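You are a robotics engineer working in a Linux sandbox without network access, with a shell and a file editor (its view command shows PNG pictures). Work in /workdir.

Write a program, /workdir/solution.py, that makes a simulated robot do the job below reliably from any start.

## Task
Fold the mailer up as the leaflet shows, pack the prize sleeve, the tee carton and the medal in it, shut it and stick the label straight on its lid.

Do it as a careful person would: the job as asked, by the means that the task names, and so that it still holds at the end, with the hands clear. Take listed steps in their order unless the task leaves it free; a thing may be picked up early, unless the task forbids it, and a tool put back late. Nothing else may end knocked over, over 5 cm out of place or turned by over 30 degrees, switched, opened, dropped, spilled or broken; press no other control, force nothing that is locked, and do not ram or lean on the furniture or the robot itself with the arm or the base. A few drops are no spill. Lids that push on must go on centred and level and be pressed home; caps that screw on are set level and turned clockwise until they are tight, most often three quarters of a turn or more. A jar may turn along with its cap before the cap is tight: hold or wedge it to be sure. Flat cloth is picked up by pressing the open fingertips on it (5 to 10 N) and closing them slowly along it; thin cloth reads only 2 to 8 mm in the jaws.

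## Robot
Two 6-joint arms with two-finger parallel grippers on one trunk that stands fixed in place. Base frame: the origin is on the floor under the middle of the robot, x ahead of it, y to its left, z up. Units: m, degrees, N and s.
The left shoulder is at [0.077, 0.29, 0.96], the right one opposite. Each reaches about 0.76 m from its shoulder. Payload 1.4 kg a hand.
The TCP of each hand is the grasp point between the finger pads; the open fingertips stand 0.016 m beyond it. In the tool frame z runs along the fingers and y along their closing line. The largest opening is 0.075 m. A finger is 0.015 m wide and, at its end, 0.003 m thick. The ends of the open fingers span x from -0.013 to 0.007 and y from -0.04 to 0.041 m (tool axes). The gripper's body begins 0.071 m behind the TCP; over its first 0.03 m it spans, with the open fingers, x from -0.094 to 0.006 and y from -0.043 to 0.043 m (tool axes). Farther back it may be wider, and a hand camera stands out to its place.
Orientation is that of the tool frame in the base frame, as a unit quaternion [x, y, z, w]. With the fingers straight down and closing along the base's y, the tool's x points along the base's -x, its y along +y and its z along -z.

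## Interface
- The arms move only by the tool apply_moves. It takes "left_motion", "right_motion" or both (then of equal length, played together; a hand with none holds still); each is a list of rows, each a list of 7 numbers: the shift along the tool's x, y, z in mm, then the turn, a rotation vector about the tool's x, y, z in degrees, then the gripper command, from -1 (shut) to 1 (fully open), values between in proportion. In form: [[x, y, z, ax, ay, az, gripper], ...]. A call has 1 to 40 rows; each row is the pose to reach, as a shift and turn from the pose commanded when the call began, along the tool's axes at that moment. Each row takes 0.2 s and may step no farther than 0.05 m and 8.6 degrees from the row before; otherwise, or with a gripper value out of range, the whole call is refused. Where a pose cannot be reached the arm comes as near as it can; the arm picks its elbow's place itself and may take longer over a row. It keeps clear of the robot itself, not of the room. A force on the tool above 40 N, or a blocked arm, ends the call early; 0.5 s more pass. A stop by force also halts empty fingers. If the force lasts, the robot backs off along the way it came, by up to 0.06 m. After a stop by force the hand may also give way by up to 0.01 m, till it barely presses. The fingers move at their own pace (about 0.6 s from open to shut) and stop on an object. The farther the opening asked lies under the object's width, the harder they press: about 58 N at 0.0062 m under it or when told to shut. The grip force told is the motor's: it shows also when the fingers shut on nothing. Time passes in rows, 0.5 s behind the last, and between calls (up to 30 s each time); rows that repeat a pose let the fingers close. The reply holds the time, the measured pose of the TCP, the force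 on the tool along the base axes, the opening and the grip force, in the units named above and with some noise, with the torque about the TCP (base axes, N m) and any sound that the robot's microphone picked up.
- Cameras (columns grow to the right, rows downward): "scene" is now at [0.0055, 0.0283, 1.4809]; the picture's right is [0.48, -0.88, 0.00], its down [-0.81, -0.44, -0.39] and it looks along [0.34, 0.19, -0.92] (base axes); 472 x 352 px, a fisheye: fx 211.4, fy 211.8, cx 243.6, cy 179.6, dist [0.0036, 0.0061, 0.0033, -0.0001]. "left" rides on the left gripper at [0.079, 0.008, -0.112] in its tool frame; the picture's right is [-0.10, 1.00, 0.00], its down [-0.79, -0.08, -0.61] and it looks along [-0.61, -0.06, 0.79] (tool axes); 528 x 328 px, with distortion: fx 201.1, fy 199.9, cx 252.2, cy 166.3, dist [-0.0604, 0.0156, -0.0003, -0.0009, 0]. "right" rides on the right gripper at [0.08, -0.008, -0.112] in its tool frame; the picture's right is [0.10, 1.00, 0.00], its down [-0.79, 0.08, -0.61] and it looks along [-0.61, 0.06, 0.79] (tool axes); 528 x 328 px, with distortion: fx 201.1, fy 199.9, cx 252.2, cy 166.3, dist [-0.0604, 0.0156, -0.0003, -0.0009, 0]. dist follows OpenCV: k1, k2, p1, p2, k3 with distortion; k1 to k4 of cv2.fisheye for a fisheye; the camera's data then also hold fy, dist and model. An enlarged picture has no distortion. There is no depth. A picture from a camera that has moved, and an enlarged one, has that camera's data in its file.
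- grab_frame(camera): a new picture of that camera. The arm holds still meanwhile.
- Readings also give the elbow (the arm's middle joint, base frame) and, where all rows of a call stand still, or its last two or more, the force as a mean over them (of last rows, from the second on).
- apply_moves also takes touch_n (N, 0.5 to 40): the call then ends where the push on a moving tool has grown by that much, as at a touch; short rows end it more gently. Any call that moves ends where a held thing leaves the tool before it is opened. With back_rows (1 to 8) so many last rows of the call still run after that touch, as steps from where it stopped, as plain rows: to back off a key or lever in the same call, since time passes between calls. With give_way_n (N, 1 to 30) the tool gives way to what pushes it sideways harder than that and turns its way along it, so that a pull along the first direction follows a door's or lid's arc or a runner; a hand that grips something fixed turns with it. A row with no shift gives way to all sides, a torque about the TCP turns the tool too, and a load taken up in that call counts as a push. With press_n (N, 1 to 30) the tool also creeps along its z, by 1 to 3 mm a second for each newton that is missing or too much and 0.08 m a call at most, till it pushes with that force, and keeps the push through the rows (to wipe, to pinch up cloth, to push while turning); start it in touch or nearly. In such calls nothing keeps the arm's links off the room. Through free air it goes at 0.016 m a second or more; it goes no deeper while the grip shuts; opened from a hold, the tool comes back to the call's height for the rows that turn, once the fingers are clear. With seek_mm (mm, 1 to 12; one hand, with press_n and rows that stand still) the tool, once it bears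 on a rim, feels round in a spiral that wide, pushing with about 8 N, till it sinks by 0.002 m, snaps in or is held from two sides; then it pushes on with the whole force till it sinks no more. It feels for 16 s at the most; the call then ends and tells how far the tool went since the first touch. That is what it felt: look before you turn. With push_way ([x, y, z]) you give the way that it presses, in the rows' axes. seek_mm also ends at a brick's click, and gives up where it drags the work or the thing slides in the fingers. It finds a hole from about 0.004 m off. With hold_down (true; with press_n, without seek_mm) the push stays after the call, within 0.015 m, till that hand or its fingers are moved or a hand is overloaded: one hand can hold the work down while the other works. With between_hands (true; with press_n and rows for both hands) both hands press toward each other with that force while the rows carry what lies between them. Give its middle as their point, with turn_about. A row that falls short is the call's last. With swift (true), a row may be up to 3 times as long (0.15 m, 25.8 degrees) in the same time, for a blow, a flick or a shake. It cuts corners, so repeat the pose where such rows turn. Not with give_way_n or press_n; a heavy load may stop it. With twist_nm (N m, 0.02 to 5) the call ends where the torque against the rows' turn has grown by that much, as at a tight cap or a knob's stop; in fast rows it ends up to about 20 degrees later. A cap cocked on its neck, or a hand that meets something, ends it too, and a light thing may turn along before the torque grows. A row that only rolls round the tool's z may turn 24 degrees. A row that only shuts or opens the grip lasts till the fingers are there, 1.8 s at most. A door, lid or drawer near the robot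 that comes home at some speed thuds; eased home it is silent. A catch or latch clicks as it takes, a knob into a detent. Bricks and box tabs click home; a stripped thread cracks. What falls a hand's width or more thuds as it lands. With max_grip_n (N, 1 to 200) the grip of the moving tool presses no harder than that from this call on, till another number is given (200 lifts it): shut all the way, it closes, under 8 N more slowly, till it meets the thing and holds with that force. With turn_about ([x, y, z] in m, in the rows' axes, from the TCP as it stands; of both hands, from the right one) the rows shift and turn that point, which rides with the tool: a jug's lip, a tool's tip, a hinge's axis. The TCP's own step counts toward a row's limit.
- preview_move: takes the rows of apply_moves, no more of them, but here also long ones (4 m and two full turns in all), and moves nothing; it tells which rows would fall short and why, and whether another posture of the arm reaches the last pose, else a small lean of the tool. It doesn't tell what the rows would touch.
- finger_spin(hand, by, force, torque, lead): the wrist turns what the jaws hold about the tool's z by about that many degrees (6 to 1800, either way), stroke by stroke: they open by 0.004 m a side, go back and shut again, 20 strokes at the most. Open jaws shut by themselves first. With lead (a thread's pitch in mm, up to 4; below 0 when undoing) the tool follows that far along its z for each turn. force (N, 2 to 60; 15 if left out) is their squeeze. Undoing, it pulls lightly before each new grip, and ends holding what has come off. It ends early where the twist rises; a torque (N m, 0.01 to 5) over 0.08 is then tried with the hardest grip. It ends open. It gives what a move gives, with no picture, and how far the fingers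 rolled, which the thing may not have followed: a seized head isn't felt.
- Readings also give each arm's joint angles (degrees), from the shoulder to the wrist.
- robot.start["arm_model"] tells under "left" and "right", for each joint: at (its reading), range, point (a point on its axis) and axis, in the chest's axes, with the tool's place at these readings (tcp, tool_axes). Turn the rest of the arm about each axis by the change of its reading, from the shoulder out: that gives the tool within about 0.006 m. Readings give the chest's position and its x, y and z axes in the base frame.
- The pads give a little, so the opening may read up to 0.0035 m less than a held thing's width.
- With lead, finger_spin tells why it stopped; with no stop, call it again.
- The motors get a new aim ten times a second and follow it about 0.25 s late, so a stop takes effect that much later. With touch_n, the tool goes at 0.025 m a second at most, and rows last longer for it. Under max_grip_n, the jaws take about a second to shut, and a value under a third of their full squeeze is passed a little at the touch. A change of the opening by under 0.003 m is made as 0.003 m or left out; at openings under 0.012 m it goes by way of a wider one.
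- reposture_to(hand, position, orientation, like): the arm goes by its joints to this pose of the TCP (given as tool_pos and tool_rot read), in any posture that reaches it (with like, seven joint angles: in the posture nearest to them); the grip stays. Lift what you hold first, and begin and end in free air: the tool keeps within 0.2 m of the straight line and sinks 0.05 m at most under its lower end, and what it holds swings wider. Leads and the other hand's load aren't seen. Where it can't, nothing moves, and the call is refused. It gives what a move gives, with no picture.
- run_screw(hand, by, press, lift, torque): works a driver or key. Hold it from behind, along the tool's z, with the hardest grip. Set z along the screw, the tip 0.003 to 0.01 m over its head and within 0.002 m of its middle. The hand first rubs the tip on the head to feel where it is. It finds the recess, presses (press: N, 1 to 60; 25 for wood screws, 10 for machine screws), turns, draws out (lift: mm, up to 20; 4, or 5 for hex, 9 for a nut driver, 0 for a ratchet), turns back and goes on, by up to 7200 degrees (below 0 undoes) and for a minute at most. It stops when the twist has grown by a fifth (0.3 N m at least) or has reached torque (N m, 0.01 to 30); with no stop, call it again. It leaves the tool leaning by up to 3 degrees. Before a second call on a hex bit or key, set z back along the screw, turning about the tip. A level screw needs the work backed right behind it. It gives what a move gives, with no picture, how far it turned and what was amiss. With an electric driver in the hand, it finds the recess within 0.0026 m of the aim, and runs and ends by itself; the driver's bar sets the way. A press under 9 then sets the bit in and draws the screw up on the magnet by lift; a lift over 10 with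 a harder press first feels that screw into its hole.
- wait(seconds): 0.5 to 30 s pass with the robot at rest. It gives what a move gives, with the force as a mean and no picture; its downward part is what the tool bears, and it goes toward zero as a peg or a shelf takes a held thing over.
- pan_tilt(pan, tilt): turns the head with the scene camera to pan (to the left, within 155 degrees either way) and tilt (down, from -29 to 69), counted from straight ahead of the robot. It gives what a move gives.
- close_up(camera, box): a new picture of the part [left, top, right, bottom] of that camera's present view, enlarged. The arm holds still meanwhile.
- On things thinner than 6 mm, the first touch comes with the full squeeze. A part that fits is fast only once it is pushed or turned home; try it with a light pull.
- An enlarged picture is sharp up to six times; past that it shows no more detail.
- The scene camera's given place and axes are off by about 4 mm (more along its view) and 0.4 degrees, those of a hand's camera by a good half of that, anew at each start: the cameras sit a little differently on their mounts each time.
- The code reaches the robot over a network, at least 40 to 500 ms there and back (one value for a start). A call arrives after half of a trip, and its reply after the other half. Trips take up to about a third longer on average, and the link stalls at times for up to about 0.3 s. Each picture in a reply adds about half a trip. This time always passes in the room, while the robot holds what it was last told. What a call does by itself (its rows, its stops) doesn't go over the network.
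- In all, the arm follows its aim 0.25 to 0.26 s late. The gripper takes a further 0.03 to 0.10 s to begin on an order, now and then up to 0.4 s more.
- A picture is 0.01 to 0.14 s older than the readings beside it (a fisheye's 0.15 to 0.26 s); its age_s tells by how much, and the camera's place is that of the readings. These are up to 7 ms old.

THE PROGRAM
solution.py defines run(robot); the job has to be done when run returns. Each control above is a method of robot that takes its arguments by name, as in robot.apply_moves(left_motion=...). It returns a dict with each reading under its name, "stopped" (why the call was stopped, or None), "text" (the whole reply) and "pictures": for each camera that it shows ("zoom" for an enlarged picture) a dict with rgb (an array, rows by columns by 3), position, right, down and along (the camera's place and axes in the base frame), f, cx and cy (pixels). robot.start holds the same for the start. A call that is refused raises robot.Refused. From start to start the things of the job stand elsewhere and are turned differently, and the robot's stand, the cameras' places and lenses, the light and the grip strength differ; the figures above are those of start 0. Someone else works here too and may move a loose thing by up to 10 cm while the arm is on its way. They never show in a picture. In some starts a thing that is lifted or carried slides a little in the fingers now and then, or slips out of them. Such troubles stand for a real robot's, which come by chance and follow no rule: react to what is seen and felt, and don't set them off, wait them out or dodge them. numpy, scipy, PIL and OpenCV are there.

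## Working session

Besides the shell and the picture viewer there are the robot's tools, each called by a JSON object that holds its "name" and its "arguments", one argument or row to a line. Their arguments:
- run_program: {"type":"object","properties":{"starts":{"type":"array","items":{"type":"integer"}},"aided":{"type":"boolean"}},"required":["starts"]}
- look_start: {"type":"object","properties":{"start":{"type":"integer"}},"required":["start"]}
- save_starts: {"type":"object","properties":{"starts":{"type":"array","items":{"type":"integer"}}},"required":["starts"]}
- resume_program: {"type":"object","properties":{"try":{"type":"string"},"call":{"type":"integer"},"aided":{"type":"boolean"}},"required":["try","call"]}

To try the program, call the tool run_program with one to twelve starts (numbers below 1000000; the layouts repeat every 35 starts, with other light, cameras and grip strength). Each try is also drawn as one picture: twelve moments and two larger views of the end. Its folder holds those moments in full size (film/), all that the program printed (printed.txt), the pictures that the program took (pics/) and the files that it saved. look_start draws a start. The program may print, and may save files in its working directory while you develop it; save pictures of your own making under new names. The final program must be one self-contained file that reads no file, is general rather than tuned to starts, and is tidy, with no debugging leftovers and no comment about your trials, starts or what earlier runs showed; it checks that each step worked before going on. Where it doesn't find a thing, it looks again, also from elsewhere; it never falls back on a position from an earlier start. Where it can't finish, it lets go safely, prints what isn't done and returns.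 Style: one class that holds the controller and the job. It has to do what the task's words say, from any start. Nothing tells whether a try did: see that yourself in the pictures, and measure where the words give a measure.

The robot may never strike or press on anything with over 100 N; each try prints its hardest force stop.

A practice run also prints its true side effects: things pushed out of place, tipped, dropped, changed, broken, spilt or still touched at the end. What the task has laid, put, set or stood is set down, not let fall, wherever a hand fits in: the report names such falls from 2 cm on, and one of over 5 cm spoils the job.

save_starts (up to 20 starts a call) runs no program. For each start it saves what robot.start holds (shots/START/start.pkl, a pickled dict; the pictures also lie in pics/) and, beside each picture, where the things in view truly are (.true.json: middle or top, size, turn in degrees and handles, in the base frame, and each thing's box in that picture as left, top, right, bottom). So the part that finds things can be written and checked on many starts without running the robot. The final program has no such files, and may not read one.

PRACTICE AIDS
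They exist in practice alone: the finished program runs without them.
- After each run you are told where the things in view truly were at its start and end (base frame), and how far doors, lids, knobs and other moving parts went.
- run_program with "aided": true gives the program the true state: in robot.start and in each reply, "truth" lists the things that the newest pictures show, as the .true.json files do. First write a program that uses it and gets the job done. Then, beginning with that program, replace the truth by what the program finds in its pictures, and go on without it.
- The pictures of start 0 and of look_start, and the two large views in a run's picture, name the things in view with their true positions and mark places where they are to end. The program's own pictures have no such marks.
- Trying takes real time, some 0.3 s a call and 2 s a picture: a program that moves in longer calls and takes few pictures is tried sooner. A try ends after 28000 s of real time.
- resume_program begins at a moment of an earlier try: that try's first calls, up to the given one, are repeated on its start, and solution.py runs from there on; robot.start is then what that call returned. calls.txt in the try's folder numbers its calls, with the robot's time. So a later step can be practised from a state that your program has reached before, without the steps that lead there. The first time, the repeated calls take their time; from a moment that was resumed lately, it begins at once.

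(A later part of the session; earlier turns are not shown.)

```bash
cd /workdir; sed -n 1,175p dev/lib2.py
```

```text
SGN={'right':1,'left':-1}; OTHER={'right':'left','left':'right'}; KP=np.array([80,80,80,10,10,10.])
def ori(az=0,fwd=0,side=0,yaw=0):
    """own-side orientation: camera azimuth, tip pointing away by fwd, pointing across by side"""
    return rot('z',yaw)@rot('x',fwd)@rot('y',side)@tool((0,0,-1),(cd(az),sd(az),0))
def FP(w): return (0,w/2,16)
def FM(w): return (0,-w/2,16)
def dn(f): return (0,0,-f)
class D2(Dev):
    dz={'left':0,'right':0}
    def err(s,h,q):
        e=super().err(h,q); e[2]+=s.dz[h]/1000; return e
    def box(s):
        m=s.truth.get('mailer')
        if m: s.O=np.array([*m['centre'][:2],.74]); s.M=rot('z',m['yaw'])
    def aim(s,h,v,R,w,tp,F=None):
        g=SGN[h]; S=np.array([g,1,1.]); T=np.array([1,g,1.]); R=s.M@(S[:,None]*R*T[None]); tp=R@(np.array(tp)*T)/1000
        p,R=s.toread(h,s.W(np.array(v)*S)-tp,R)
        if F is not None and ik(h,p,R) is not None:
            q=ik(h,p,R); _,_,Ps,As=fk(h,q,True); p,R=fk(h,q+np.degrees(np.cross(As,p+tp-Ps)@(s.M@(np.array(F)*S))/KP))
        return p,R,None if w is None else w/37.5-1
    def m(s,h,*l,**k): return s.m2({h:l},**k)
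    def m2(s,paths,**k):
        k.setdefault('turn',8.4); return s.move({h:[s.aim(h,*x) for x in l] for h,l in paths.items()},**k)
    def servo(s,h,v,R,w,tp,n=4,tol=1.5,gain=1.0,cap=45,**k):
        """push on until the readings show the tool point at v"""
        p,Rt,g=s.aim(h,v,R,w,tp); qt=ik(h,p,Rt)
        for i in range(n):
            if np.linalg.norm(s.at(h,tp)-v)<tol: break
            pn,Rn=fk(h,ik(h,*s.cmd[h])+gain*(qt-ik(h,*s.read(h))))
            if np.linalg.norm(pn-p)>cap/1000: break
            s.go(h,pn,Rn,step=0.012,**k)
    def load(s,h,tp=TIP):
        q=ik(h,*s.read(h)); p,R,Ps,As=fk(h,q,True); J=np.cross(As,p+R@(np.array(tp)*[1,SGN[h],1])/1000-Ps); t=KP*np.radians(ik(h,*s.cmd[h])-q); W=1/np.array([4,8,8,1,1,1.])
        return s.M.T@np.linalg.lstsq(J*W[:,None],t*W,rcond=None)[0]*[SGN[h],1,1]
    def at(s,h,tp=TIP): return s.tip(h,np.array(tp)*[1,SGN[h],1])*[SGN[h],1,1]
    def F(s,h): return s.M.T@np.array(s.last[h+'_ft_force'])*[SGN[h],1,1]
    def Tq(s,h): return s.M.T@np.array(s.last[h+'_wrist_torque'])*[1,SGN[h],SGN[h]]
    def w(s,h): return s.last[h+'_width']*1000
    def say(s,tag,h,tp=TIP): log(f'[{s.n}] {tag} {h[0]} at',s.at(h,tp),'F',s.F(h),'load',s.load(h,tp),'w',round(s.w(h),1))
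    def ang(s,names,cam='scene',tag=None,v=(0,0,20),half=30):
        if cam=='scene':
            if s.cam is None: s.cam=s.frame('scene')
            c=s.zoom('scene',s.cam,s.W(v),half)
        else: c=s.frame(cam)
        if tag: cv2.imwrite(f'v_{s.n:03d}_{tag}.png',c['rgb'][:,:,::-1])
        T={SHORT.get(t['name'][7:]):t.get('now') for t in s.last.get('truth',[])}
        return ' '.join(f'{n}={T.get(n)}' for n in names.split() if n in T)
    def look(s,tag=None,cam='scene',v=(0,0,20),half=45):
        a=s.ang(' '.join(SHORT.values()),cam,tag,v,half); m=s.truth.get('mailer'); log(f'[{s.n}] look {tag}',a,'| box',s.M.T@(np.array(m['centre'])-s.O)*1000,m['yaw'],m['tilt'])
    def park(s,*hs):
        P={}
        for h in hs:
            p,R=s.cmd[h]; g=SGN[h]
            P[h]=[(np.r_[p[:2],max(p[2],0.87)],R,None),(np.array([0.28,-0.34*g,0.97]),rot('z',g*35)@DOWN,None)]
        s.move(P,step=0.045,turn=8.4)
    def drag(s,h,v,X,Y,yaw,R=None):
        R=ori(-30,5,10) if R is None else R; v=np.array([*v,2.7])
        s.m(h,(v+UP*60,R,60,TIP),(v+UP*8,R,60,TIP),step=0.04); v[2]=0; s.m(h,(v,R,60,TIP),(v,R,60,TIP,dn(3)),(v,R,60,TIP,dn(9)),step=0.008)
        O0,y0=s.O.copy(),np.degrees(np.arctan2(s.M[1,0],s.M[0,0])); P=[]
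        for u in np.linspace(0,1,6)[1:]:
            s.O=O0+(np.array([X,Y,.74])-O0)*u; s.M=rot('z',y0+(yaw-y0)*u); d=s.M.T@(np.array([X,Y,.74])-O0); d*=3.5/(np.linalg.norm(d)+1e-4)
            P.append(s.aim(h,v,R,60,TIP,(d[0]*SGN[h],d[1],-9)))
        s.move({h:P},step=0.012,hold=1); s.m(h,(v+UP*10,R,60,TIP),(v+UP*70,R,60,TIP))
    def hold(s,h,xy,R,f=15,w=0,z=2.7):
        s.m(h,((*xy,70),R,w,TIP),((*xy,z+8),R,w,TIP),step=0.045); s.m(h,((*xy,z-3),R,w,TIP),((*xy,z-3),R,w,TIP,dn(3)),step=0.006); s.m(h,((*xy,z-3),R,w,TIP,dn(f)),step=0.02)
def pinch(b,h,E,out,lean,tops,F=18,sq=11,cl=10,tag=None,names='F B L Lbe Rbe Lw Rw Ri Li Rt Lt Ro Lo Rfe Lfe'):
    """E: landing point of the outer finger, out: direction from the inner to the outer finger"""
    out=np.array([*out,0.]); ax=np.cross(out,UP); cam=np.array([1.,0,0]) if abs(out[1])>.5 else np.array([0,-1.,0])
    R0=tool(-UP,cam)@rot('y',-lean); R=lambda a:rot(ax,a)@R0; A,B=(FM,FP) if R0[:,1]@out>0 else (FP,FM); lev=-2.0; E=np.array([*E,0.])
    b.m(h,(E+UP*50,R(lev),75,B(75)),(E+UP*10,R(lev),75,B(75)),step=0.045,max_grip_n=200)
    mid=E-out*37.5-UP; b.m(h,(mid,R(lev),75,TIP),(mid,R(lev),75,TIP,dn(3)),step=0.005)
    b.m(h,(mid,R(lev),75,TIP,dn(F)),step=0.015,hold=1)
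    w=75-cl; b.m(h,(mid,R(lev),w,TIP,dn(F)),hold=1)
    b.grip[h]=-1; b.call('apply_moves',**{h+'_motion':[[0,0,0,0,0,0,-1]]},max_grip_n=sq)
    w=b.w(h); a0=b.at(h,A(w)); a0[2]=0; w0=w
    for a in tops:
        b.m(h,(a0,R(lev+a),0,A(w),dn(F)),turn=2 if a<15 else 3); w=b.w(h)
        if tag: log(f'[{b.n}]  a',a,b.ang(names,h,f'{tag}{a}'),f'w {w:.1f}',b.at(h,A(w)),b.at(h,B(w)))
        if w<w0-8-a*.3: log('slipped'); break
    return a0,lambda a:R(lev+a),A
def unpinch(b,h,a0,R,A,a):
    b.m(h,(a0,R(a),75,A(75),dn(12)),hold=1); b.m(h,(a0,R(a),75,A(75)),(a0+UP*60,R(a/2),75,A(75)),max_grip_n=200)
def lift(b,h,dz=70):
    p=b.at(h); R=b.M.T@b.true(h)[1]; g=SGN[h]; R=np.array([g,1,1.])[:,None]*R*np.array([1,g,1.])[None]
    b.m(h,(p,R,None,TIP),(p+UP*dz,R,None,TIP),step=0.03)
X1=np.array([1.,0,0]); Y1=np.array([0,1.,0])
def wallf(s,th):
    """hinge point, radial, inner normal of front (s=-1) or back (s=1) wall"""
    return np.array([0,49.*s,1.4]),np.array([0,s*cd(th),sd(th)]),np.array([0,-s*sd(th),cd(th)])
def wallgrip(th,x,r,lean):
    o,rr,n=wallf(-1,th); return o+X1*x+rr*r,ori(0,90-th,lean)
def eargrip(s,th,ph,e,r,psi,cam):
    o,rr,n=wallf(s,th); ee=X1*cd(ph)+n*sd(ph)
    return o+X1*80+rr*r+ee*e,tool(-(ee*cd(psi)+rr*sd(psi)),cam*(ee*sd(psi)-rr*cd(psi)))
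def chain3(a,b,c,r):
    d=lambda t:np.array([cd(t),0,sd(t)]); return np.array([83.3,0,1.4])+57*d(a)+6.9*d(a+b)+r*d(a+b+c)
def seq(a,b,st): 
    a,b=np.array(a,float),np.array(b,float); n=int(np.max(np.abs(b-a))/st)+1; return [a+(b-a)*(i+1)/n for i in range(n)]
def carry(b,h,v,R,X,Y,yaw,f=1):
    O0,y0=b.O.copy(),np.degrees(np.arctan2(b.M[1,0],b.M[0,0])); P=[]
    for u in np.linspace(0,1,6)[1:]:
        b.O=O0+(np.array([X,Y,.74])-O0)*u; b.M=rot('z',y0+(yaw-y0)*u); P.append(b.aim(h,v,R,0,TIP,dn(f)))
    b.move({h:P},step=0.012,turn=4,hold=2)
def goto(b,h,v,R,w,tp,**k):
    """joint-space move"""
    p,Rt,g=b.aim(h,v,R,w,tp); q0,q1=ik(h,*b.cmd[h]),ik(h,p,Rt)
    if q0 is None or q1 is None: raise RuntimeError('no ik')
    n=int(np.abs(q1-q0).max()/12)+1
    b.move({h:[(*fk(h,q0+(q1-q0)*(i+1)/n),g) for i in range(n)]},step=0.048,turn=8.4,**k)
def slide(b,X,Y,yaw,f=5):
    y0=np.degrees(np.arctan2(b.M[1,0],b.M[0,0])); d=(yaw-y0+180)%360-180; C0=b.W((0,15,0)); C1=np.array([X,Y,.74])+rot('z',yaw)@[0,.015,0]; O,M=b.O,b.M
    b.O=np.array([0,0,.74]); b.M=rot('z',-90); loc=lambda p:b.M.T@(p-b.O)*1000
    def pt(h,u): return loc(C0+(C1-C0)*u+rot('z',d*(u-.5))@[0,-.1*SGN[h],0])*[SGN[h],1,1]
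    R=lambda h,u:rot('z',d*(u-.5)*SGN[h])@ori(-50,10,15); H=('left','right')
    b.m2({h:[(pt(h,0)+UP*90,R(h,0),0,TIP),(pt(h,0)+UP*10,R(h,0),0,TIP)] for h in H},step=0.04)
    b.m2({h:[(pt(h,0),R(h,0),0,TIP),(pt(h,0),R(h,0),0,TIP,dn(f))] for h in H},step=0.006,hold=1)
    off={h:b.at(h)-pt(h,0) for h in H}; U=np.linspace(0,1,9)
    unit=lambda v:v/(np.linalg.norm(v)+3)
    b.m2({h:[(pt(h,u)+off[h]*[1,1,0],R(h,u),0,TIP,unit(pt(h,u+.1)-pt(h,u))*.7*f+dn(f)) for u in U] for h in H},step=0.012,hold=2)
    for h in H: b.say('slid',h); log('   want',pt(h,1)+off[h])
    b.m2({h:[(b.at(h)*[1,1,0],R(h,1),0,TIP,dn(f)),(b.at(h)*[1,1,0],R(h,1),0,TIP),(b.at(h)+UP*90,R(h,1),0,TIP)] for h in H},step=0.03)
    b.O,b.M=O,M
def setf(b,x,y,yaw): b.O=np.array([x,y,.74]); b.M=rot('z',yaw)
def shift(b,h,name,X,Y,yaw,z):
    """item frame: long axis along y"""
    t=b.truth[name]; x,y=t['centre'][:2]; rad=np.degrees(np.arctan2(y+.3*SGN[h],x-.06)); a=(t['yaw']-rad+90)%180-90+rad-90; O,M=b.O,b.M
    R=ori(-90,28,0); setf(b,x,y,a); goto(b,h,(0,-20,90),R,70,TIP); b.m(h,((0,0,z),R,70,TIP),hold=1); b.m(h,((0,0,z),R,0,TIP),hold=5,max_grip_n=10); b.say('item',h)
    b.m(h,((0,0,z+30),R,0,TIP)); setf(b,X,Y,yaw); b.m(h,((0,0,z+30),R,0,TIP),((0,0,z+5),R,0,TIP)); b.m(h,((0,0,z),R,0,TIP,dn(1)),hold=2,step=0.004)
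    b.m(h,((0,0,z),R,70,TIP),hold=2); b.m(h,((0,0,100),R,70,TIP),max_grip_n=200); b.O,b.M=O,M
def wing(th,ph,e,r,psi,cam,L=0):
    o,rr,n=wallf(1,th); o=o+rr*57.3; _,rr,n=wallf(1,th+L); ee=X1*cd(ph)+n*sd(ph)
    return o+X1*72+rr*r+ee*e,tool(-(ee*cd(psi)+rr*sd(psi)),cam*(ee*sd(psi)-rr*cd(psi)))
def resync(b,h): b.call('wait',seconds=0.5); b.cmd[h]=b.read(h)
def two(xi,zi,xo,zo,f=(0,0),fwd=28,y=-4):
    w=np.hypot(xo-xi,zo-zi); return (xi,y,zi),rot('y',np.degrees(np.arctan2(zi-zo,xo-xi)))@ori(-90,fwd,0),w,FP(w),(f[0],0,f[1])
def behind(a,t,c,ln,w,f,fwd=28,y=-4):
    T=a+t+c; n=np.array([-sd(T),0,cd(T)]); off=np.interp(T,[120,200],[5,1.5])
    return chain3(a,t,c,33)-n*off+Y1*y,rot('y',ln)@ori(-90,fwd,0),w,FP(w),n*f
def swing(b,h,G,a0,a1,up,dwell=6,tag=None):
    """G(ph) -> point, R"""
    v,R=G(a0[0]); R=G(a0[1])[1]; goto(b,h,v-R[:,2]*up+UP*50,R,36,TIP); b.m(h,(v-R[:,2]*up,R,36,TIP),(v,R,36,TIP),hold=1); b.m(h,(*G(a0[1]),0,TIP),hold=2,max_grip_n=200); b.say('grip',h)
    b.m(h,*[(*G(a),0,TIP,dn(1)) for a in seq(a0[1],a1,8)],hold=2); b.look(tag,h); b.call('wait',seconds=dwell)
    v,R=G(88); b.m(h,*[(*G(a),0,TIP) for a in seq(a1,88,8)],(v,R,20,TIP),(v,R,20,TIP),(v-R[:,2]*30+UP*25,R,20,TIP),(v-R[:,2]*50+UP*80,R,20,TIP)); b.look(None,h)
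def takefront(b,h,th=86):
    v,R=wallgrip(th,44,36,30); goto(b,h,v-R[:,2]*30+UP*50,R,40,TIP); b.m(h,(v-R[:,2]*30,R,40,TIP),(v,R,40,TIP),(v,R,40,TIP),(v,R,0,TIP),hold=2,max_grip_n=200); b.say('front',h); return v,R
def dropfront(b,h,v,R):
    b.m(h,(v,R,0,TIP),(v,R,30,TIP),(v,R,30,TIP),(v-R[:,2]*40+UP*30,R,30,TIP)); b.park(h)

def die(xi,zi,be,fx,fz,xo=87,fwd=28): return two(xi,zi,xo,zi-(xo-xi)*np.tan(np.radians(be)),(fx,fz),fwd)
def roll(b,h,tag=None):
    def beh(a,t,c,r,ln,w,f):
        T=a+t+c; n=np.array([-sd(T),0,cd(T)]); return chain3(a,t,c,r)-n*np.interp(T,[120,200],[5,1.5])-Y1*4,rot('y',ln)@ori(-90,28,0),w,FP(w),n*f
    K=[(20,1,15,33,45,36,0),(32,1,15,33,45,42,0),(60,3,16,26,35,46,1.3),(88,8,20,18,30,38,2.2),(90,30,25,15,32,31,3.5)]
    v0,R0,w,tp,_=beh(*K[0]); b.m(h,(v0+[45,0,60],R0,w,tp),(v0+[35,0,10],R0,w,tp),(v0,R0,w,tp),hold=1)
    b.m(h,*[beh(*k) for k0,k1 in zip(K,K[1:]) for k in seq(k0,k1,8)],hold=1); b.say('up',h,FP(b.w(h))); b.look(tag and 'up',h); b.box()
    K=[(67,72,34,-2,-3),(66,60,30,-2,-7),(65,46,20,-1.5,-8)]
    b.m(h,*[die(*k) for k0,k1 in zip(K,K[1:]) for k in seq(k0,k1,3)],hold=2,step=0.01,turn=3); b.say('mid',h,FP(b.w(h))); b.look(tag and 'mid',h)
    K=[K[-1],(58,30,8,-1,-6),(53,10,-1,-1,-3)]
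    b.m(h,*[die(*k) for k0,k1 in zip(K,K[1:]) for k in seq(k0,k1,4)],hold=2,step=0.01,turn=3); b.say('low',h,FP(b.w(h))); b.look(tag and 'low',h)
    R=rot('y',-1)@ori(-90,28,0)
    b.m(h,*[((86,-4,9),R,w,FM(w),dn(1)) for w in (28,22,16,10)],hold=2,max_grip_n=45); b.say('close',h,FP(b.w(h))); b.look(tag and 'c',h)
    b.m(h,((80,-4,9),R,0,TIP),hold=3,max_grip_n=20); b.say('shut',h)
def latch(b,h,tag):
    R=lambda ln:rot('y',ln)@ori(-90,28,0); W=lambda be:(9+38*sd(be))/cd(be)
    r=b.m(h,*[((75.5,-4,9),R(-be),0,FP(W(be)),(1,0,-8)) for be in range(4,19,2)],hold=3); b.say('lean',h,FP(b.w(h))); b.look(tag and 'lean',h)
    b.m(h,((75,-4,9),R(-18),30,FP(22)),((80,-4,14),R(0),60,TIP),((80,-10,85),R(0),60,TIP),max_grip_n=200); b.look(None,h)
def side(b,h,X,Y,first,tag=None):
    o=OTHER[h]; v,Rv=takefront(b,o,88); carry(b,o,v,Rv,X,Y,-90,0); b.m(o,(v,Rv,0,TIP,dn(12)),hold=1); b.look(); b.box()
    goto(b,h,(180,-22,110),ori(-90,20,0),75,TIP)
    for tops in((3,10,20,28),(4,14,24,30)):
        a0,Rp,A=pinch(b,h,(206,-22),(1,0),20,tops,F=18,sq=13,cl=8)
        unpinch(b,h,a0,Rp,A,tops[-1]); b.look(None,h); b.box()
    R=lambda t:rot('y',90-t)@ori(-90,15,0); B=FM(40)
    b.m(h,((225,-15,60),R(45),40,B),((215,-15,12),R(35),40,B)); b.m(h,((208,-15,3),R(35),40,B),((180,-15,3),R(35),40,B),step=0.007,hold=1)
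    b.m(h,(chain3(0,8,27,33)-Y1*15,R(35),0,TIP),step=0.008,hold=2); b.say('grip',h)
```

```bash
cd /workdir; sed -n 176,330p dev/lib2.py
```

```text
    if not 0.1<b.w(h)<5: return
    K=[(0,8,27),(30,15,25),(60,12,20),(80,10,15)]
    b.m(h,*[(chain3(*k,33)-Y1*15,R(k.sum()),0,TIP,dn(1.5)) for k0,k1 in zip(K,K[1:]) for k in seq(k0,k1,6)],hold=2); b.look(None,h)
    k=(38,6,16); b.m(h,*[(chain3(*k,33)-Y1*15,R(k.sum()),0,TIP) for k in seq(K[-1],k,6)])
    b.m(h,(chain3(*k,33)-Y1*15,R(62),40,TIP),(chain3(*k,33)-Y1*15,R(62),40,TIP),(chain3(*k,90)-Y1*15,R(62),40,TIP)); b.look(None,h); b.box()
    if first:
        b.m(o,(v,Rv,0,TIP),(v,Rv,30,TIP),(v,Rv,30,TIP),(v-Rv[:,2]*40+UP*60,Rv,30,TIP))
        G=lambda th:eargrip(1,th,82,28,32,46,1); v,R=G(78); goto(b,o,v+UP*70,R,30,TIP); b.m(o,(v-R[:,2]*30,R,30,TIP),(v,R,30,TIP),(v,R,30,TIP),(v,R,0,TIP),hold=2,max_grip_n=200); b.say('ear',o)
        v,Rv=G(90); b.m(o,(*G(84),0,TIP,dn(4)),(v,Rv,0,TIP,dn(6)),hold=2); b.look(None,o)
    return finish(b,h,v,Rv,tag)
def finish(b,h,v,Rv,tag):
    o=OTHER[h]; O,M=b.O,b.M; b.box(); n0=b.clicks; roll(b,h,tag); O2,M2=b.O,b.M
    b.O,b.M=O,M; b.m(o,(v,Rv,0,TIP),(v,Rv,26,TIP),(v,Rv,26,TIP),(v-Rv[:,2]*25+UP*50,Rv,26,TIP),max_grip_n=200); b.park(o)
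    b.O,b.M=O2,M2; latch(b,h,tag); b.park(h); b.look('sc'); b.box(); return b.clicks>n0
def pack(b,h,name,x,y,z,z0):
    t=b.truth[name]; cx,cy=t['centre'][:2]; rad=np.degrees(np.arctan2(cy+.3*SGN[h],cx-.06)); per=90 if name=='medal' else 180; a=(t['yaw']-rad+per/2)%per-per/2+rad-90; O,M=b.O,b.M
    R=ori(-90,30,0); setf(b,cx,cy,a); goto(b,h,(0,-20,90),R,72,TIP); b.m(h,((0,0,z),R,72,TIP),hold=1); b.say('at',h); b.m(h,((0,0,z),R,0,TIP),hold=5,max_grip_n=10); b.say('item',h); w=b.w(h); e=b.at(h)-[0,0,z]
    b.m(h,((0,0,z+85),R,0,TIP)); b.O,b.M=O,M; v=np.array([x,y+e[1],z+z0+e[2]])
    goto(b,h,(210,-25,z+85),R,0,TIP); b.m(h,((x,-25,z+85),R,0,TIP),((*v[:2],z+75),R,0,TIP),hold=1); b.say('over',h); b.m(h,(v+UP*4,R,0,TIP),step=0.012); b.m(h,(v,R,0,TIP,dn(1.5)),hold=2,step=0.004); b.say('set',h)
    b.m(h,(v,R,w+7,TIP),hold=2); b.m(h,(v+[0,-10,90],R,w+7,TIP),max_grip_n=200); b.park(h); b.look(); t=b.truth[name]; b.box(); log(name,b.M.T@(np.array(t['centre'])-b.O)*1000,t['yaw']-b.truth['mailer']['yaw'])
def takeside(b,h):
    v,R=np.array([80,-27,42.]),ori(-90,30,0); goto(b,h,v+[0,-20,60],R,26,TIP); b.m(h,(v+UP*30,R,26,TIP),(v,R,26,TIP),(v,R,26,TIP),(v,R,0,TIP),hold=4,max_grip_n=20); b.m(h,(v,R,0,TIP,dn(6))); b.say('side',h); return v,R
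def dropside(b,h,v,R):
    b.m(h,(v,R,0,TIP),(v,R,22,TIP),(v,R,22,TIP),(v+[0,-10,40],R,22,TIP),(v+[40,-40,90],R,22,TIP),max_grip_n=200); b.park(h)
def wingpath(y0=51.5,z=112):
    R=ori(0,0,45); P=lambda w:(-13,-w/2,16) if R[1,1]>0 else (-13,w/2,16)
    K=[(100,14,36),(99,0,36),(94,-14,36),(85,-22,36),(73,-25,36),(60,-24,34),(49,-21,28)]
    return [((x,y0+y,z),R,w,P(w)) for x,y,w in K],lambda w:((49,y0+1.5-w,z),R,w,P(w))
def foldwing(b,h,w=8):
    o=OTHER[h]; v,Rv=takeside(b,o); K,S=wingpath(); k=K[0]
    goto(b,h,np.add(k[0],(45,0,40)),*k[1:]); b.m(h,k,hold=1); b.look('w0',h); b.m(h,*K[1:5],step=0.007,hold=1); b.say('w90',h,k[3]); b.look('w90',h); b.m(h,*K[5:],step=0.007,hold=1); b.look('w130',h)
    b.m(h,S(20),S(14),S(w),hold=3,max_grip_n=30); b.say('sq',h); b.look('sq',h); b.m(h,S(30),hold=1,max_grip_n=200); k=S(40); b.m(h,(np.add(k[0],(45,6,15)),*k[1:]),(np.add(k[0],(70,0,60)),*k[1:])); b.park(h); dropside(b,o,v,Rv); b.look('wing'); b.box()
def flapf(L,T,B=88):
    o,rr,_=wallf(1,B); o=o+rr*57.3; _,rl,nl=wallf(1,B+L); c=o+rl*94.3; _,rf,nf=wallf(1,B+L+T); return c,rl,nl,rf,nf
def flapgrip(L,T,x=25,r=28,lean=35):
    c,_,_,rf,_=flapf(L,T); return c+rf*r+X1*x,ori(0,88+L+T-90,lean)
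def preflap(b,h):
    G=lambda L,T:flapgrip(L,T,25,28,45); v,R=G(-1,0); goto(b,h,v-R[:,2]*55,R,44,TIP); b.m(h,(v,R,44,TIP),(v,R,44,TIP),(v,R,0,TIP),hold=2,max_grip_n=200); b.say('flap',h); pass
    if not 0.1<b.w(h)<5: return
    b.m(h,*[(*G(*k),0,TIP,dn(4)) for k in seq((-1,0),(-11,97),6)],hold=2); b.say('flap',h); b.call('wait',seconds=15)
    v,R=G(0,60); b.m(h,*[(*G(*k),0,TIP,dn(1)) for k in seq((-11,97),(0,60),6)],(v,R,24,TIP),(v,R,24,TIP),(v-R[:,2]*60,R,24,TIP)); b.look('frest',h); b.box(); return True
def corner(L,T,r,s,x=22,lam=40,B=90):
    c,rl,nl,rf,nf=flapf(L,T,B); Pf=c+rf*r-nf*1.4; d=c-rl*s-nl*1.4-Pf; w=np.linalg.norm(d); fw=np.degrees(np.arctan2(d[2],d[1]))
    if fw<0: fw=0; w=max(d[1]+4,38)
    return Pf+X1*x,ori(0,fw,lam),w,(7,w/2,16)
def close(b,h):
    k=corner(2,55,35,10); goto(b,h,k[0]+[45,0,45],*k[1:]); b.m(h,(k[0]+UP*25,*k[1:]),k,hold=1); b.look('c0',h)
    K=[(2,55,35,10),(10,100,35,11),(30,107,35,22),(55,110,35,30),(66,109,35,30)]
    for k0,k1 in zip(K,K[1:]):
        b.m(h,*[(*corner(*k),dn(1.5)) for k in seq(k0,k1,4)],hold=2); k=corner(*k1); b.say('c',h,k[3]); log('   want',k[0]); b.look(f'c{k1[0]}',h)
    R=k[1]
    def rear(L,w,f=2): c,rl,nl,_,_=flapf(L,0,90); return c-rl*30-nl*1.4+X1*22,R,w,(7,-w/2,16),dn(f)
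    b.m(h,rear(66,48),rear(66,62),hold=2); b.look('rel',h)
    b.m(h,rear(72,62,3),rear(80,62,4),rear(90,62,5),hold=2,step=0.005); b.say('down',h,(7,-31,16)); b.look('down',h)
    b.m(h,rear(90,62,14),hold=3); b.look('press',h); b.call('wait',seconds=5); b.m(h,rear(90,62,0),(rear(90,62)[0]+[20,0,70],*rear(90,62)[1:4])); b.look('off',h); b.park(h)

def wingpose(ph,f,e=38,z=108,w=None):
    w=24+e*sd(max(ph,90)) if w is None else w; y0=50-7*max(cd(ph),0)*min(f/2.5,1); t=np.interp(ph,[60,120],[-3,0])
    return np.array([72+e*cd(ph)+1.4*sd(ph),y0-e*sd(ph)+1.4*cd(ph)-t,z]),ori(0,0,45),w,(-13,w/2,16),(-f*sd(ph),-f*cd(ph),0)
def foldwing(b,h,w=8):
    o=OTHER[h]; v,Rv=takeside(b,o); k=wingpose(-35,0,44)
    goto(b,h,k[0]+(60,-30,30),*k[1:4]); b.m(h,(k[0]+(45,0,15),*k[1:4]),k,hold=1); b.look('w0',h)
    for a0,a1 in((-20,40),(40,90),(90,130)):
        b.m(h,*[wingpose(a,np.interp(a,[-20,10,100,130],[0,2.5,2.5,2])) for a in seq(a0,a1,8)],hold=1); k=wingpose(a1,2.5); b.say('w',h,k[3]); log('   want',k[0]); b.look(f'w{a1}',h)
    pe=180-np.degrees(np.arcsin((w-2.7)/38))
    b.m(h,wingpose(132,1,w=36),*[wingpose(a,0,w=2.7+38*sd(a)) for a in seq(132,pe,8)],hold=3,max_grip_n=15); b.say('sq',h,(-13,w/2,16)); b.look('sq',h)
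    b.m(h,wingpose(140,0,w=36),wingpose(120,0),wingpose(90,0),wingpose(60,0),max_grip_n=200); k=wingpose(60,0); b.m(h,(k[0]+(60,0,30),*k[1:4])); b.look('rest',h); b.park(h); dropside(b,o,v,Rv); b.look('wing'); b.box()
def preflap(b,h):
    G=lambda L,T:flapgrip(L,T,25,28,45); v,R=G(0,0); goto(b,h,v-R[:,2]*75-Y1*60,R,44,TIP); b.m(h,(v-R[:,2]*65,R,44,TIP),hold=1); b.m(h,(v,R,44,TIP),(v,R,44,TIP),(v,R,0,TIP),hold=2,max_grip_n=200); b.say('flap',h); pass
    if not 0.1<b.w(h)<5: return
    b.m(h,*[(*G(*k),0,TIP,dn(3)) for k in seq((0,0),(-7,95),6)],hold=2); b.say('flap',h); b.call('wait',seconds=5)
    v,R=G(0,55); b.m(h,*[(*G(*k),0,TIP,dn(1)) for k in seq((-7,95),(0,55),6)],(v,R,24,TIP),(v,R,24,TIP),(v-R[:,2]*80,R,24,TIP),hold=1); b.look('frest',h); b.box(); return True
def flaptip(L,T,r,fw,w,F,x=22,lam=40):
    c,rl,nl,rf,nf=flapf(L,T,90); P=c+rf*r-nf*1.4; u=np.array([0,49,58.7])-P; u/=np.linalg.norm(u)
    return P+X1*x,ori(0,fw,lam),w,(7,w/2,16),u*F[0]+np.cross(u,X1)*F[1]
def close(b,h):
    k=flaptip(0,50,34,0,54,(0,0)); goto(b,h,k[0]+[60,-10,60],*k[1:4]); b.m(h,(k[0]+[10,12,50],*k[1:4]),(k[0]+[0,8,16],*k[1:4]),hold=1); b.m(h,k,hold=1,step=0.006); b.look('c0',h)
    K=[(0,50,0,54,0,0),(0,56,0,54,3,0),(4,90,0,54,3.5,0),(22,116,0,50,3.5,1),(26,120,0,35,2.5,1),(50,120,20,35,1.5,1.3),(67,120,36,35,0,2)]
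    for k0,k1 in zip(K,K[1:]):
        b.m(h,*[flaptip(k[0],k[1],34,k[2],k[3],k[4:]) for k in seq(k0,k1,4)],hold=2); k=flaptip(*k1[:2],34,*k1[2:4],k1[4:]); b.say('c',h,k[3]); log('   want',k[0]); b.look(f'c{k1[0]}',h)
    R=k[1]
    def rear(L,w,f=2): c,rl,nl,_,_=flapf(L,0,90); return c-rl*32-nl*1.4+X1*22,R,w,(7,-w/2,16),dn(f)
    b.m(h,rear(67,44),rear(67,54),rear(67,64),hold=2); b.look('rel',h)
    b.m(h,rear(72,64,3),rear(80,64,4),rear(90,64,5),hold=2,step=0.005); b.say('down',h,(7,-32,16)); b.look('down',h)
    b.m(h,rear(90,64,12),hold=3); b.say('press',h,(7,-32,16)); b.look('press',h); b.call('wait',seconds=5); k=rear(90,64,0); b.m(h,k,(k[0]+[20,0,70],*k[1:4])); b.look('off',h); b.park(h)
def lidpush(b,h):
    def P(L,f=0,s=10): c,rl,nl,_,_=flapf(L,0,90); return c-rl*s-nl*(3 if L<40 else 1.4)+X1*22,ori(0,0,40),0,(7,0,16),nl*f
    k=P(-16); goto(b,h,k[0]+[95,-10,25],*k[1:4]); b.m(h,(k[0]+[60,0,10],*k[1:4]),k,hold=1); b.look('l0',h)
    for a0,a1 in((-16,15),(15,30),(30,66)):
        b.m(h,*[P(a,np.interp(a,[0,20],[0,1])) for a in seq(a0,a1,5)],hold=1); b.say('lid',h,(7,0,16)); log('   want',P(a1)[0]); b.look(f'l{a1}',h)
    k=P(30); b.m(h,P(45),k,(k[0]+[20,0,40],*k[1:4])); b.look('lrest',h); b.box()
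def close(b,h):
    k=flaptip(38,50,38,10,56,(0,0)); b.m(h,(k[0]+[10,0,40],*k[1:4]),(k[0]+[0,0,12],*k[1:4]),hold=1); b.m(h,k,hold=1,step=0.006); b.say('c',h,k[3]); log('   want',k[0]); b.look('c0',h)
    K=[(38,50,38,10,56,0,0),(46,62,38,10,56,.4,.6),(46,90,37,10,56,2,1),(45,118,35,15,50,3,1),(45,120,34,17,35,2,1),(67,120,34,36,35,0,1.5)]
    for k0,k1 in zip(K,K[1:]):
        b.m(h,*[flaptip(*k[:5],k[5:]) for k in seq(k0,k1,4)],hold=2); k=flaptip(*k1[:5],k1[5:]); b.say('c',h,k[3]); log('   want',k[0]); b.look(f'c{k1[0]}_{k1[1]}',h)
    R=k[1]
    def rear(L,w,f=1.5): c,rl,nl,_,_=flapf(L,0,90); return c-rl*32-nl*1.4+X1*22,R,w,(7,-w/2,16),dn(f)
    b.m(h,rear(67,44),rear(67,54),rear(67,64),hold=2); b.look('rel',h)
    b.m(h,rear(72,64,2),rear(80,64,3),rear(90,64,4),hold=2,step=0.005); b.say('down',h,(7,-32,16)); b.look('down',h)
    b.m(h,rear(90,64,12),hold=3); b.say('press',h,(7,-32,16)); b.look('press',h); b.call('wait',seconds=5); k=rear(90,64,0); b.m(h,k,(k[0]+[20,0,70],*k[1:4])); b.look('off',h); b.park(h)
def flaptip(L,T,r,fw,w,mt,ml,f,x=18,lam=40):
    c,rl,nl,rf,nf=flapf(L,T,90.8); P=c+rf*r-nf*1.4; a,d=(P-c)/1000,(P-[0,49,58.7])/1000
    F=np.linalg.solve([[-a[2],a[1]],[-d[2],d[1]]],[mt,ml])
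    return P+X1*x,ori(0,fw,lam),w,(7,w/2,16),(0,F[0],F[1]-f)
def close(b,h):
    k=flaptip(0,50,38,15,64,0,0,0); goto(b,h,k[0]+[70,-10,35],*k[1:4]); b.m(h,(k[0]+[30,5,28],*k[1:4]),(k[0]+[0,6,10],*k[1:4]),hold=1); b.m(h,k,hold=1,step=0.006); b.say('c',h,k[3]); log('   want',k[0]); b.look('c0',h)
    K=[(0,50,38,15,64,0,0,0),(14,62,38,12,62,.06,.1,0),(19,90,37,5,58,.11,.14,0),(23,117,36,0,48,.12,.16,0),(25,120,35,0,35,0,0,4),(45,120,35,16,35,0,0,2.5),(66,120,35,36,35,0,0,2)]
    for k0,k1 in zip(K,K[1:]):
        b.m(h,*[flaptip(*k) for k in seq(k0,k1,4)],hold=2); k=flaptip(*k1); b.say('c',h,k[3]); log('   want',k[0],np.array(k[4])); b.look(f'c{k1[0]}_{k1[1]}',h)
    R=k[1]
    def rear(L,w,f=1.5): c,rl,nl,_,_=flapf(L,0,90); return c-rl*32-nl*1.4+X1*18,R,w,(7,-w/2,16),dn(f)
    b.m(h,rear(67,44),rear(67,54),rear(67,64),hold=2); b.look('rel',h)
    b.m(h,rear(72,64,2),rear(80,64,3),rear(90,64,4),hold=2,step=0.005); b.say('down',h,(7,-32,16))
    b.m(h,rear(90,64,12),hold=3); b.say('press',h,(7,-32,16)); b.look('press',h); b.call('wait',seconds=5); k=rear(90,64,0); b.m(h,k,(k[0]+[20,0,70],*k[1:4])); b.look('off',h); b.park(h)
def close(b,h):
    k=flaptip(0,50,33,15,56,0,0,0); goto(b,h,k[0]+[70,-10,35],*k[1:4]); b.m(h,(k[0]+[30,5,28],*k[1:4]),(k[0]+[0,4,10],*k[1:4]),hold=1); b.m(h,k,hold=1,step=0.006,max_grip_n=20)
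    K=[(0,50,33,15,56,0,0,0),(14,62,33,8,52,.06,.11,0),(17,88,32,0,48,.11,.15,0),(17,97,32,0,35,.12,.15,0),(20,122,34,0,30,.12,.2,.5),(24,130,33,0,27,.1,.25,1),(45,130,33,20,27,0,0,4),(65,130,33,40,27,0,0,2)]
    for k0,k1 in zip(K,K[1:]):
        b.m(h,*[flaptip(*k) for k in seq(k0,k1,4)],hold=2); k=flaptip(*k1); b.say('c',h,k[3]); log('   want',k[0],np.array(k[4]))
        if k1[1]>90: b.look(f'c{k1[0]}_{k1[1]}',h)
    R=k[1]
    def rear(L,w,f=1.5): c,rl,nl,_,_=flapf(L,0,90); return c-rl*32-nl*1.4+X1*18,R,w,(7,-w/2,16),dn(f)
    b.m(h,rear(66,36),rear(66,44),rear(66,54),rear(66,64),hold=2); b.look('rel',h)
    b.m(h,rear(72,64,2),rear(80,64,3),rear(90,64,4),hold=2,step=0.005); b.say('down',h,(7,-32,16))
    b.m(h,rear(90,64,12),hold=3); b.say('press',h,(7,-32,16)); b.look('press',h); b.call('wait',seconds=5); k=rear(90,64,0); b.m(h,k,(k[0]+[20,0,70],*k[1:4])); b.look('off',h); b.park(h)
def close(b,h):
    k=flaptip(0,50,33,15,56,0,0,0); goto(b,h,k[0]+[70,-10,35],*k[1:4]); b.m(h,(k[0]+[30,5,28],*k[1:4]),(k[0]+[0,4,10],*k[1:4]),hold=1); b.m(h,k,hold=1,step=0.006,max_grip_n=20)
    K=[(0,50,33,15,56,0,0,0),(14,62,33,8,52,.06,.11,0),(17,88,32,0,48,.11,.15,0),(17,97,32,0,35,.12,.15,0),(19,118,33,0,29,.12,.2,0),(22,144,33,0,20,.05,.15,1)]
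    b.m(h,*[flaptip(*k) for k0,k1 in zip(K,K[1:]) for k in seq(k0,k1,4)],hold=2); k=flaptip(*K[-1]); b.say('c',h,k[3]); log('   want',k[0],np.array(k[4])); b.look('sq',h)
    K=[K[-1],(45,144,34,22,20,0,0,5.5),(66,144,34,40,20,0,0,4.5)]
    b.m(h,*[flaptip(*k) for k0,k1 in zip(K,K[1:]) for k in seq(k0,k1,4)],hold=2); k=flaptip(*K[-1]); f=4.5
    for i in range(4):
        b.say('c',h,k[3]); log('   want',k[0],f); e=b.at(h,k[3])[2]-k[0][2]
        if e<2: break
        f+=min(e*.4,2.5); b.m(h,(*k[:4],dn(f)),hold=2)
    b.look('in',h); P=b.at(h,(7,-10,16)); log(P)
    def rear(P,fw,w,f): return P,ori(0,fw,40),w,(7,-w/2,16),dn(f)
    b.m(h,*[rear(P,*k) for k in seq((40,20,3),(5,64,3),5)],hold=2); b.say('rel',h,(7,-32,16)); b.look('rel',h)
    def on(L): c,rl,nl,_,_=flapf(L,0,90); return c-rl*32-nl*1.4+X1*18
    b.m(h,rear(on(74),5,64,4),rear(on(82),0,64,5),rear(on(90),-3,64,5),hold=2,step=0.005); b.say('down',h,(7,-32,16)); b.look('down',h)
    b.m(h,rear(on(90),-3,64,12),hold=3); b.say('press',h,(7,-32,16)); b.call('wait',seconds=5); k=rear(on(90),-3,64,0); b.m(h,k,(k[0]+[20,0,70],*k[1:4])); b.look('off',h); b.park(h)
def close(b,h):
    k=flaptip(0,50,33,15,56,0,0,0); goto(b,h,k[0]+[70,-10,35],*k[1:4]); b.m(h,(k[0]+[30,5,28],*k[1:4]),(k[0]+[0,4,10],*k[1:4]),hold=1); b.m(h,k,hold=1,step=0.006,max_grip_n=20)
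    K=[(0,50,33,15,56,0,0,0),(14,62,33,8,52,.06,.11,0),(17,88,32,0,48,.11,.15,0),(17,97,32,0,35,.12,.15,0),(21,125,32,0,25,.1,.2,0),(33,135,33,10,23,.06,.25,0),(52,135,34,26,25,0,0,4.5),(72,128,36,42,32,0,0,5.5)]
    b.m(h,*[flaptip(*k) for k0,k1 in zip(K,K[1:]) for k in seq(k0,k1,4)],hold=2); k=flaptip(*K[-1]); b.say('c',h,k[3]); log('   want',k[0],np.array(k[4]))
    b.look('in',h); P=b.at(h,(7,-16,16)); log(P)
    def rear(P,fw,w,f): return P,ori(0,fw,40),w,(7,-w/2,16),dn(f)
    K=[(42,32,5),(10,40,4),(0,64,4)]
    b.m(h,*[rear(P,*k) for k0,k1 in zip(K,K[1:]) for k in seq(k0,k1,6)],hold=2); b.say('rel',h,(7,-32,16)); b.look('rel',h)
    for a in(2,5,8,11,14):
        b.m(h,rear(P+UP*a,0,64,1),hold=3); b.say('up',h,(7,-32,16)); b.look(None,h)
        b.m(h,rear(P-UP*14,0,64,3),hold=2,step=0.005); b.say('dn',h,(7,-32,16)); b.look(None,h)
        if b.at(h,(7,-32,16))[2]<P[2]-7: break
    Q=np.array([18,P[1]-6,57]); b.m(h,rear(Q,-3,64,12),hold=3,step=0.005); b.say('press',h,(7,-32,16)); b.look('press',h); b.call('wait',seconds=5); k=rear(Q,-3,64,0); b.m(h,k,(k[0]+[20,0,70],*k[1:4])); b.look('off',h); b.park(h)
```

```bash
cd /workdir; for f in e32 e33 e34 e39 e46 ks; do echo "--- $f"; cat dev/$f.py; done
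```

```text
--- e32
def run(robot):
    b=D2(robot); h,o='left','right'; b.dz={'left':0,'right':-3}
    b.call('pan_tilt',pan=0,tilt=60); b.park(h,'right'); b.look(); 
    shift(b,h,'tee carton',.40,.47,-65,6); shift(b,h,'prize sleeve',.53,.44,-70,20); b.park(h); b.look(); b.box()
    for i in range(1):
        slide(b,0.43,0.06,-34); b.look('slide',h); b.box(); log(b.O)
    b.park('right')
    goto(b,h,(40,-80,80),ori(0,0,15),75,TIP)
    for tops in((3,10,18,23),(4,12,18,24),(4,14,22,28),(4,14,22,30)):
        a0,Rp,A=pinch(b,h,(35,-111),(0,-1),15,tops,F=20,sq=15,cl=8)
        unpinch(b,h,a0,Rp,A,tops[-1]); b.look(None,h); b.box()
    ln=22; R=lambda th:ori(0,90-th,ln); B=FP(40); x=-32
    arc=lambda a,r:(x,-49-r*cd(a),1.4+r*sd(a))
    b.m(h,((x,-125,60),R(45),40,B),((x,-118,12),R(34),40,B)); b.m(h,((x,-112,4),R(34),40,B),((x,-82,4),R(34),40,B),step=0.007,hold=1); b.say('under',h,B); log(b.ang('F',h,'under'))
    b.m(h,(arc(34,32),R(34),0,TIP),step=0.008,hold=2); b.say('grip',h); b.look('grip',h)
    if not 0.1<b.w(h)<5: return
    def rotate(a0,a1,r,f=5):
        b.m(h,*[(arc(a,r),R(a),0,TIP,dn(f)) for a in seq(a0,a1,6)],hold=2)
        b.say(f'rot{a1}',h); log('   Tq',b.Tq(h)*100,b.ang('F B',h,f'r{a1}'))
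    rotate(34,45,32,3); rotate(45,65,32,4); rotate(65,100,32,6); rotate(100,148,32,7); rotate(148,120,32,5); rotate(120,85,32,2)
    b.m(h,(arc(85,32),R(85),30,TIP),(arc(85,90),R(85),30,TIP)); b.look('rest',h); b.look('end')
--- e33
def run(robot):
    b=D2(robot); h,o='left','right'; b.dz={'left':0,'right':-3}; b.look(); b.box()
    G=lambda th:wallgrip(th,-32,32,22)
    b.m(h,(G(76)[0]+UP*50,G(76)[1],36,TIP),(*G(76),36,TIP),(*G(76),36,TIP),(*G(76),0,TIP),hold=2,max_grip_n=200)
    b.m(h,*[(*G(a),0,TIP,dn(6)) for a in seq(76,150,7)],hold=2); log(b.ang('F',h)); b.call('wait',seconds=20); log(b.ang('F',h))
    b.m(h,*[(*G(a),0,TIP,dn(2)) for a in seq(150,85,7)],(*G(85),30,TIP),(*G(85),30,TIP),(G(85)[0]+UP*70,G(85)[1],30,TIP)); b.look('rest',h); b.box()
    goto(b,h,(95,72,110),ori(-90,10,0),75,TIP)
    for tops in((3,10,20,30),(4,14,26,36)):
        a0,Rp,A=pinch(b,h,(129,72),(1,0),10,tops,F=15,sq=9,cl=8,tag='p',names='Lbe B')
        unpinch(b,h,a0,Rp,A,tops[-1]); b.look(None,h); b.box()
    E=lambda th,ph,psi,e=27,r=27:eargrip(1,th,ph,e,r,psi,1); R=E(0,40,8)[1]; B=FM(36)
    b.m(h,((140,74,60),R,36,B),((134,74,12),R,36,B)); b.m(h,((130,74,4),R,36,B),((108,74,4),R,36,B),step=0.007,hold=1); b.say('under',h,B); b.look('under',h)
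    b.m(h,(*E(0,40,8,24,25),0,TIP),step=0.008,hold=2); b.say('grip',h); b.look('grip',h)
    if not 0.1<b.w(h)<5: return
    b.m(h,*[(*E(0,a,8,24,25),0,TIP,dn(3)) for a in seq(40,110,7)],hold=2); b.say('ear',h); b.look('ear',h); b.call('wait',seconds=8)
    b.m(h,*[(*E(0,a,8,24,25),0,TIP,dn(1)) for a in seq(110,65,7)],(*E(0,65,8,24,25),16,TIP),hold=1); b.look('rest',h); b.box()
    E2=lambda th,ph:E(th,ph,38,30,29)
    b.m(h,(*E2(0,65),16,TIP),(*E2(0,65),16,TIP),(*E2(0,65),0,TIP),hold=2); b.say('grip',h); b.look('grip2',h)
    if not 0.1<b.w(h)<5: return
    b.m(h,*[(*E2(a,65),0,TIP,dn(4)) for a in seq(0,60,7)],hold=2); b.say('wall',h); b.look('w60',h)
    b.m(h,*[(*E2(a,65),0,TIP,dn(1)) for a in seq(60,35,7)]); carry(b,h,*E2(35,65),.42,.06,-70,0); b.look('c1',h)
    b.m(h,*[(*E2(a,65),0,TIP,dn(3)) for a in seq(35,50,7)]); carry(b,h,*E2(50,65),.41,.05,-100,1); b.look('c2',h)
    for k0,k1 in(((50,65),(85,25)),((85,25),(105,0)),((105,0),(146,0))):
        b.m(h,*[(*E2(*k),0,TIP,dn(6)) for k in seq(k0,k1,6)],hold=2); b.say('wall',h); b.look(f'w{k1[0]}',h)
    b.look('sc'); b.call('wait',seconds=20)
    b.m(h,*[(*E2(a,0),0,TIP,dn(2)) for a in seq(146,83,7)]); carry(b,h,*E2(83,0),.41,.05,-90,0); b.look('c3',h); b.look('sc')
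--- e34
def run(robot):
    b=D2(robot); h,o='left','right'; b.dz={'left':0,'right':-3}; b.look(); b.box()
    p=b.at(h); R=b.true(h)[1]; b.go(h,None,None,-.3,hold=2); b.go(h,b.cmd[h][0]-R[:,2]*.04+UP*.02); b.go(h,b.cmd[h][0]+UP*.05,hold=2); resync(b,h); b.look('free'); b.box()
    for h,o in(('left','right'),('right','left')):
        if h=='right':
            v,R=takefront(b,o); carry(b,o,v,R,.41,.06,-76,0); dropfront(b,o,v,R); b.look(); b.box()
        goto(b,o,(135,0,110),ori(0,0,30),50,TIP); b.hold(o,(135,0),ori(0,0,30),12,w=50)
        swing(b,h,lambda ph:eargrip(1,np.interp(ph,[0,60],[83,76]),ph,30,30,38,1),(3,5),138,35,8,'be')
        swing(b,h,lambda ph:eargrip(-1,86,ph,29,33,100,-1),(-3,5),145,35,4,'fe')
        b.park(h); lift(b,o); b.park(o); b.look('ears'); b.box()
--- e39
def run(robot):
    b=D2(robot); b.dz={'left':0,'right':-3}; b.look(); b.box()
    side(b,'left',.41,.04,True,1) and side(b,'right',.41,.06,False,1)
--- e46
def lab(b,tag,cam,v=(0,0,64),half=22):
    b.ang('',cam,tag,v,half)
    for t in b.last['truth']:
        if 'label' in t['name']: log(f'[{b.n}] {tag}',t['name'],b.M.T@(np.array(t['centre'])-b.O)*1000,{k:v for k,v in t.items() if k not in('name','centre','box')})
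def run(robot):
    b=D2(robot); b.dz={'left':0,'right':0}; o,h='left','right'; b.look(); b.box(); O,M=b.O,b.M
    setf(b,.602,-.17,-97); R=ori(0,60,0)
    goto(b,h,(0,-40,130),ori(-90,25,0),60,TIP,hold=2); lab(b,'top',h)
    goto(b,h,(0,-75,85),R,30,TIP); b.m(h,((0,-55,68),R,30,TIP),hold=2); lab(b,'pre',h)
    b.m(h,((0,-18,68),R,30,TIP),hold=2,step=0.01); b.say('in',h); lab(b,'in',h)
    b.m(h,((0,-23,65),R,0,TIP),hold=4,max_grip_n=200); b.say('grip',h); lab(b,'grip',h)
    b.m(h,((0,-21,85),R,0,TIP),hold=2,step=0.005); b.say('peel',h); lab(b,'peel',h)
    b.m(h,((0,-15,105),R,0,TIP),((0,-15,135),R,0,TIP),hold=2,step=0.006); b.say('peel',h); lab(b,'peel2',h); lab(b,'sc','scene',(0,0,90))
    b.O,b.M=O,M; goto(b,h,(20,-16,125),R,0,TIP,hold=2); lab(b,'over',h)
    b.m(h,((20,-16,92),R,0,TIP),((20,-21,78),R,0,TIP),((20,-23,67),R,0,TIP),hold=2,step=0.005); b.say('laid',h); lab(b,'laid',h); lab(b,'sc','scene',half=30)
    Ro=ori(0,0,40); goto(b,o,(10,22,110),Ro,0,TIP); b.m(o,((-15,22,68),Ro,0,(7,0,16)),hold=1); b.m(o,((-15,22,56),Ro,0,(7,0,16)),((-15,22,56),Ro,0,(7,0,16),dn(7)),hold=2,step=0.006); b.say('press',o); lab(b,'press',h)
    b.m(h,((20,-23,67),R,16,FP(16)),hold=3); lab(b,'open',h); b.m(h,((20,-50,70),R,16,FP(16)),((20,-85,85),R,16,FP(16)),hold=2,step=0.006); b.say('out',h); lab(b,'out',h)
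    b.park(h); lift(b,o); b.park(o); lab(b,'sc','scene',half=30)
--- ks
import os,sys; os.chdir('/tmp')
for f in('lib0','kin2','cal12','lib1','lib2'): exec(open(f'/workdir/dev/{f}.py').read())
def feas(h,X,Y,yaw,v,R,tp):
    g=SGN[h]; S=np.array([g,1,1.]); T=np.array([1,g,1.]); M=rot('z',yaw); R=M@(S[:,None]*R*T[None]); p=np.array([X,Y,.74])+M@(np.array(v)*S)/1000-R@(np.array(tp)*T)/1000
    q=ik(h,p,R)
    if q is None: return -99
    m=min(margin(h,p,R),162-q[2]); _,_,Ps,_=fk(h,q,True); u=np.linspace(0,1,6)[:,None]
    S=np.vstack([Ps[2]+(Ps[3]-Ps[2])*u,Ps[3]+(Ps[4]-Ps[3])*u,Ps[4]+R[:,2]*0.09*u])
    bd=np.linalg.norm(np.maximum(np.stack([S[:,0],abs(S[:,1])-.08,S[:,2]-.82],-1),0),axis=-1).min()
    return min(m,(bd-0.210)*400)
```

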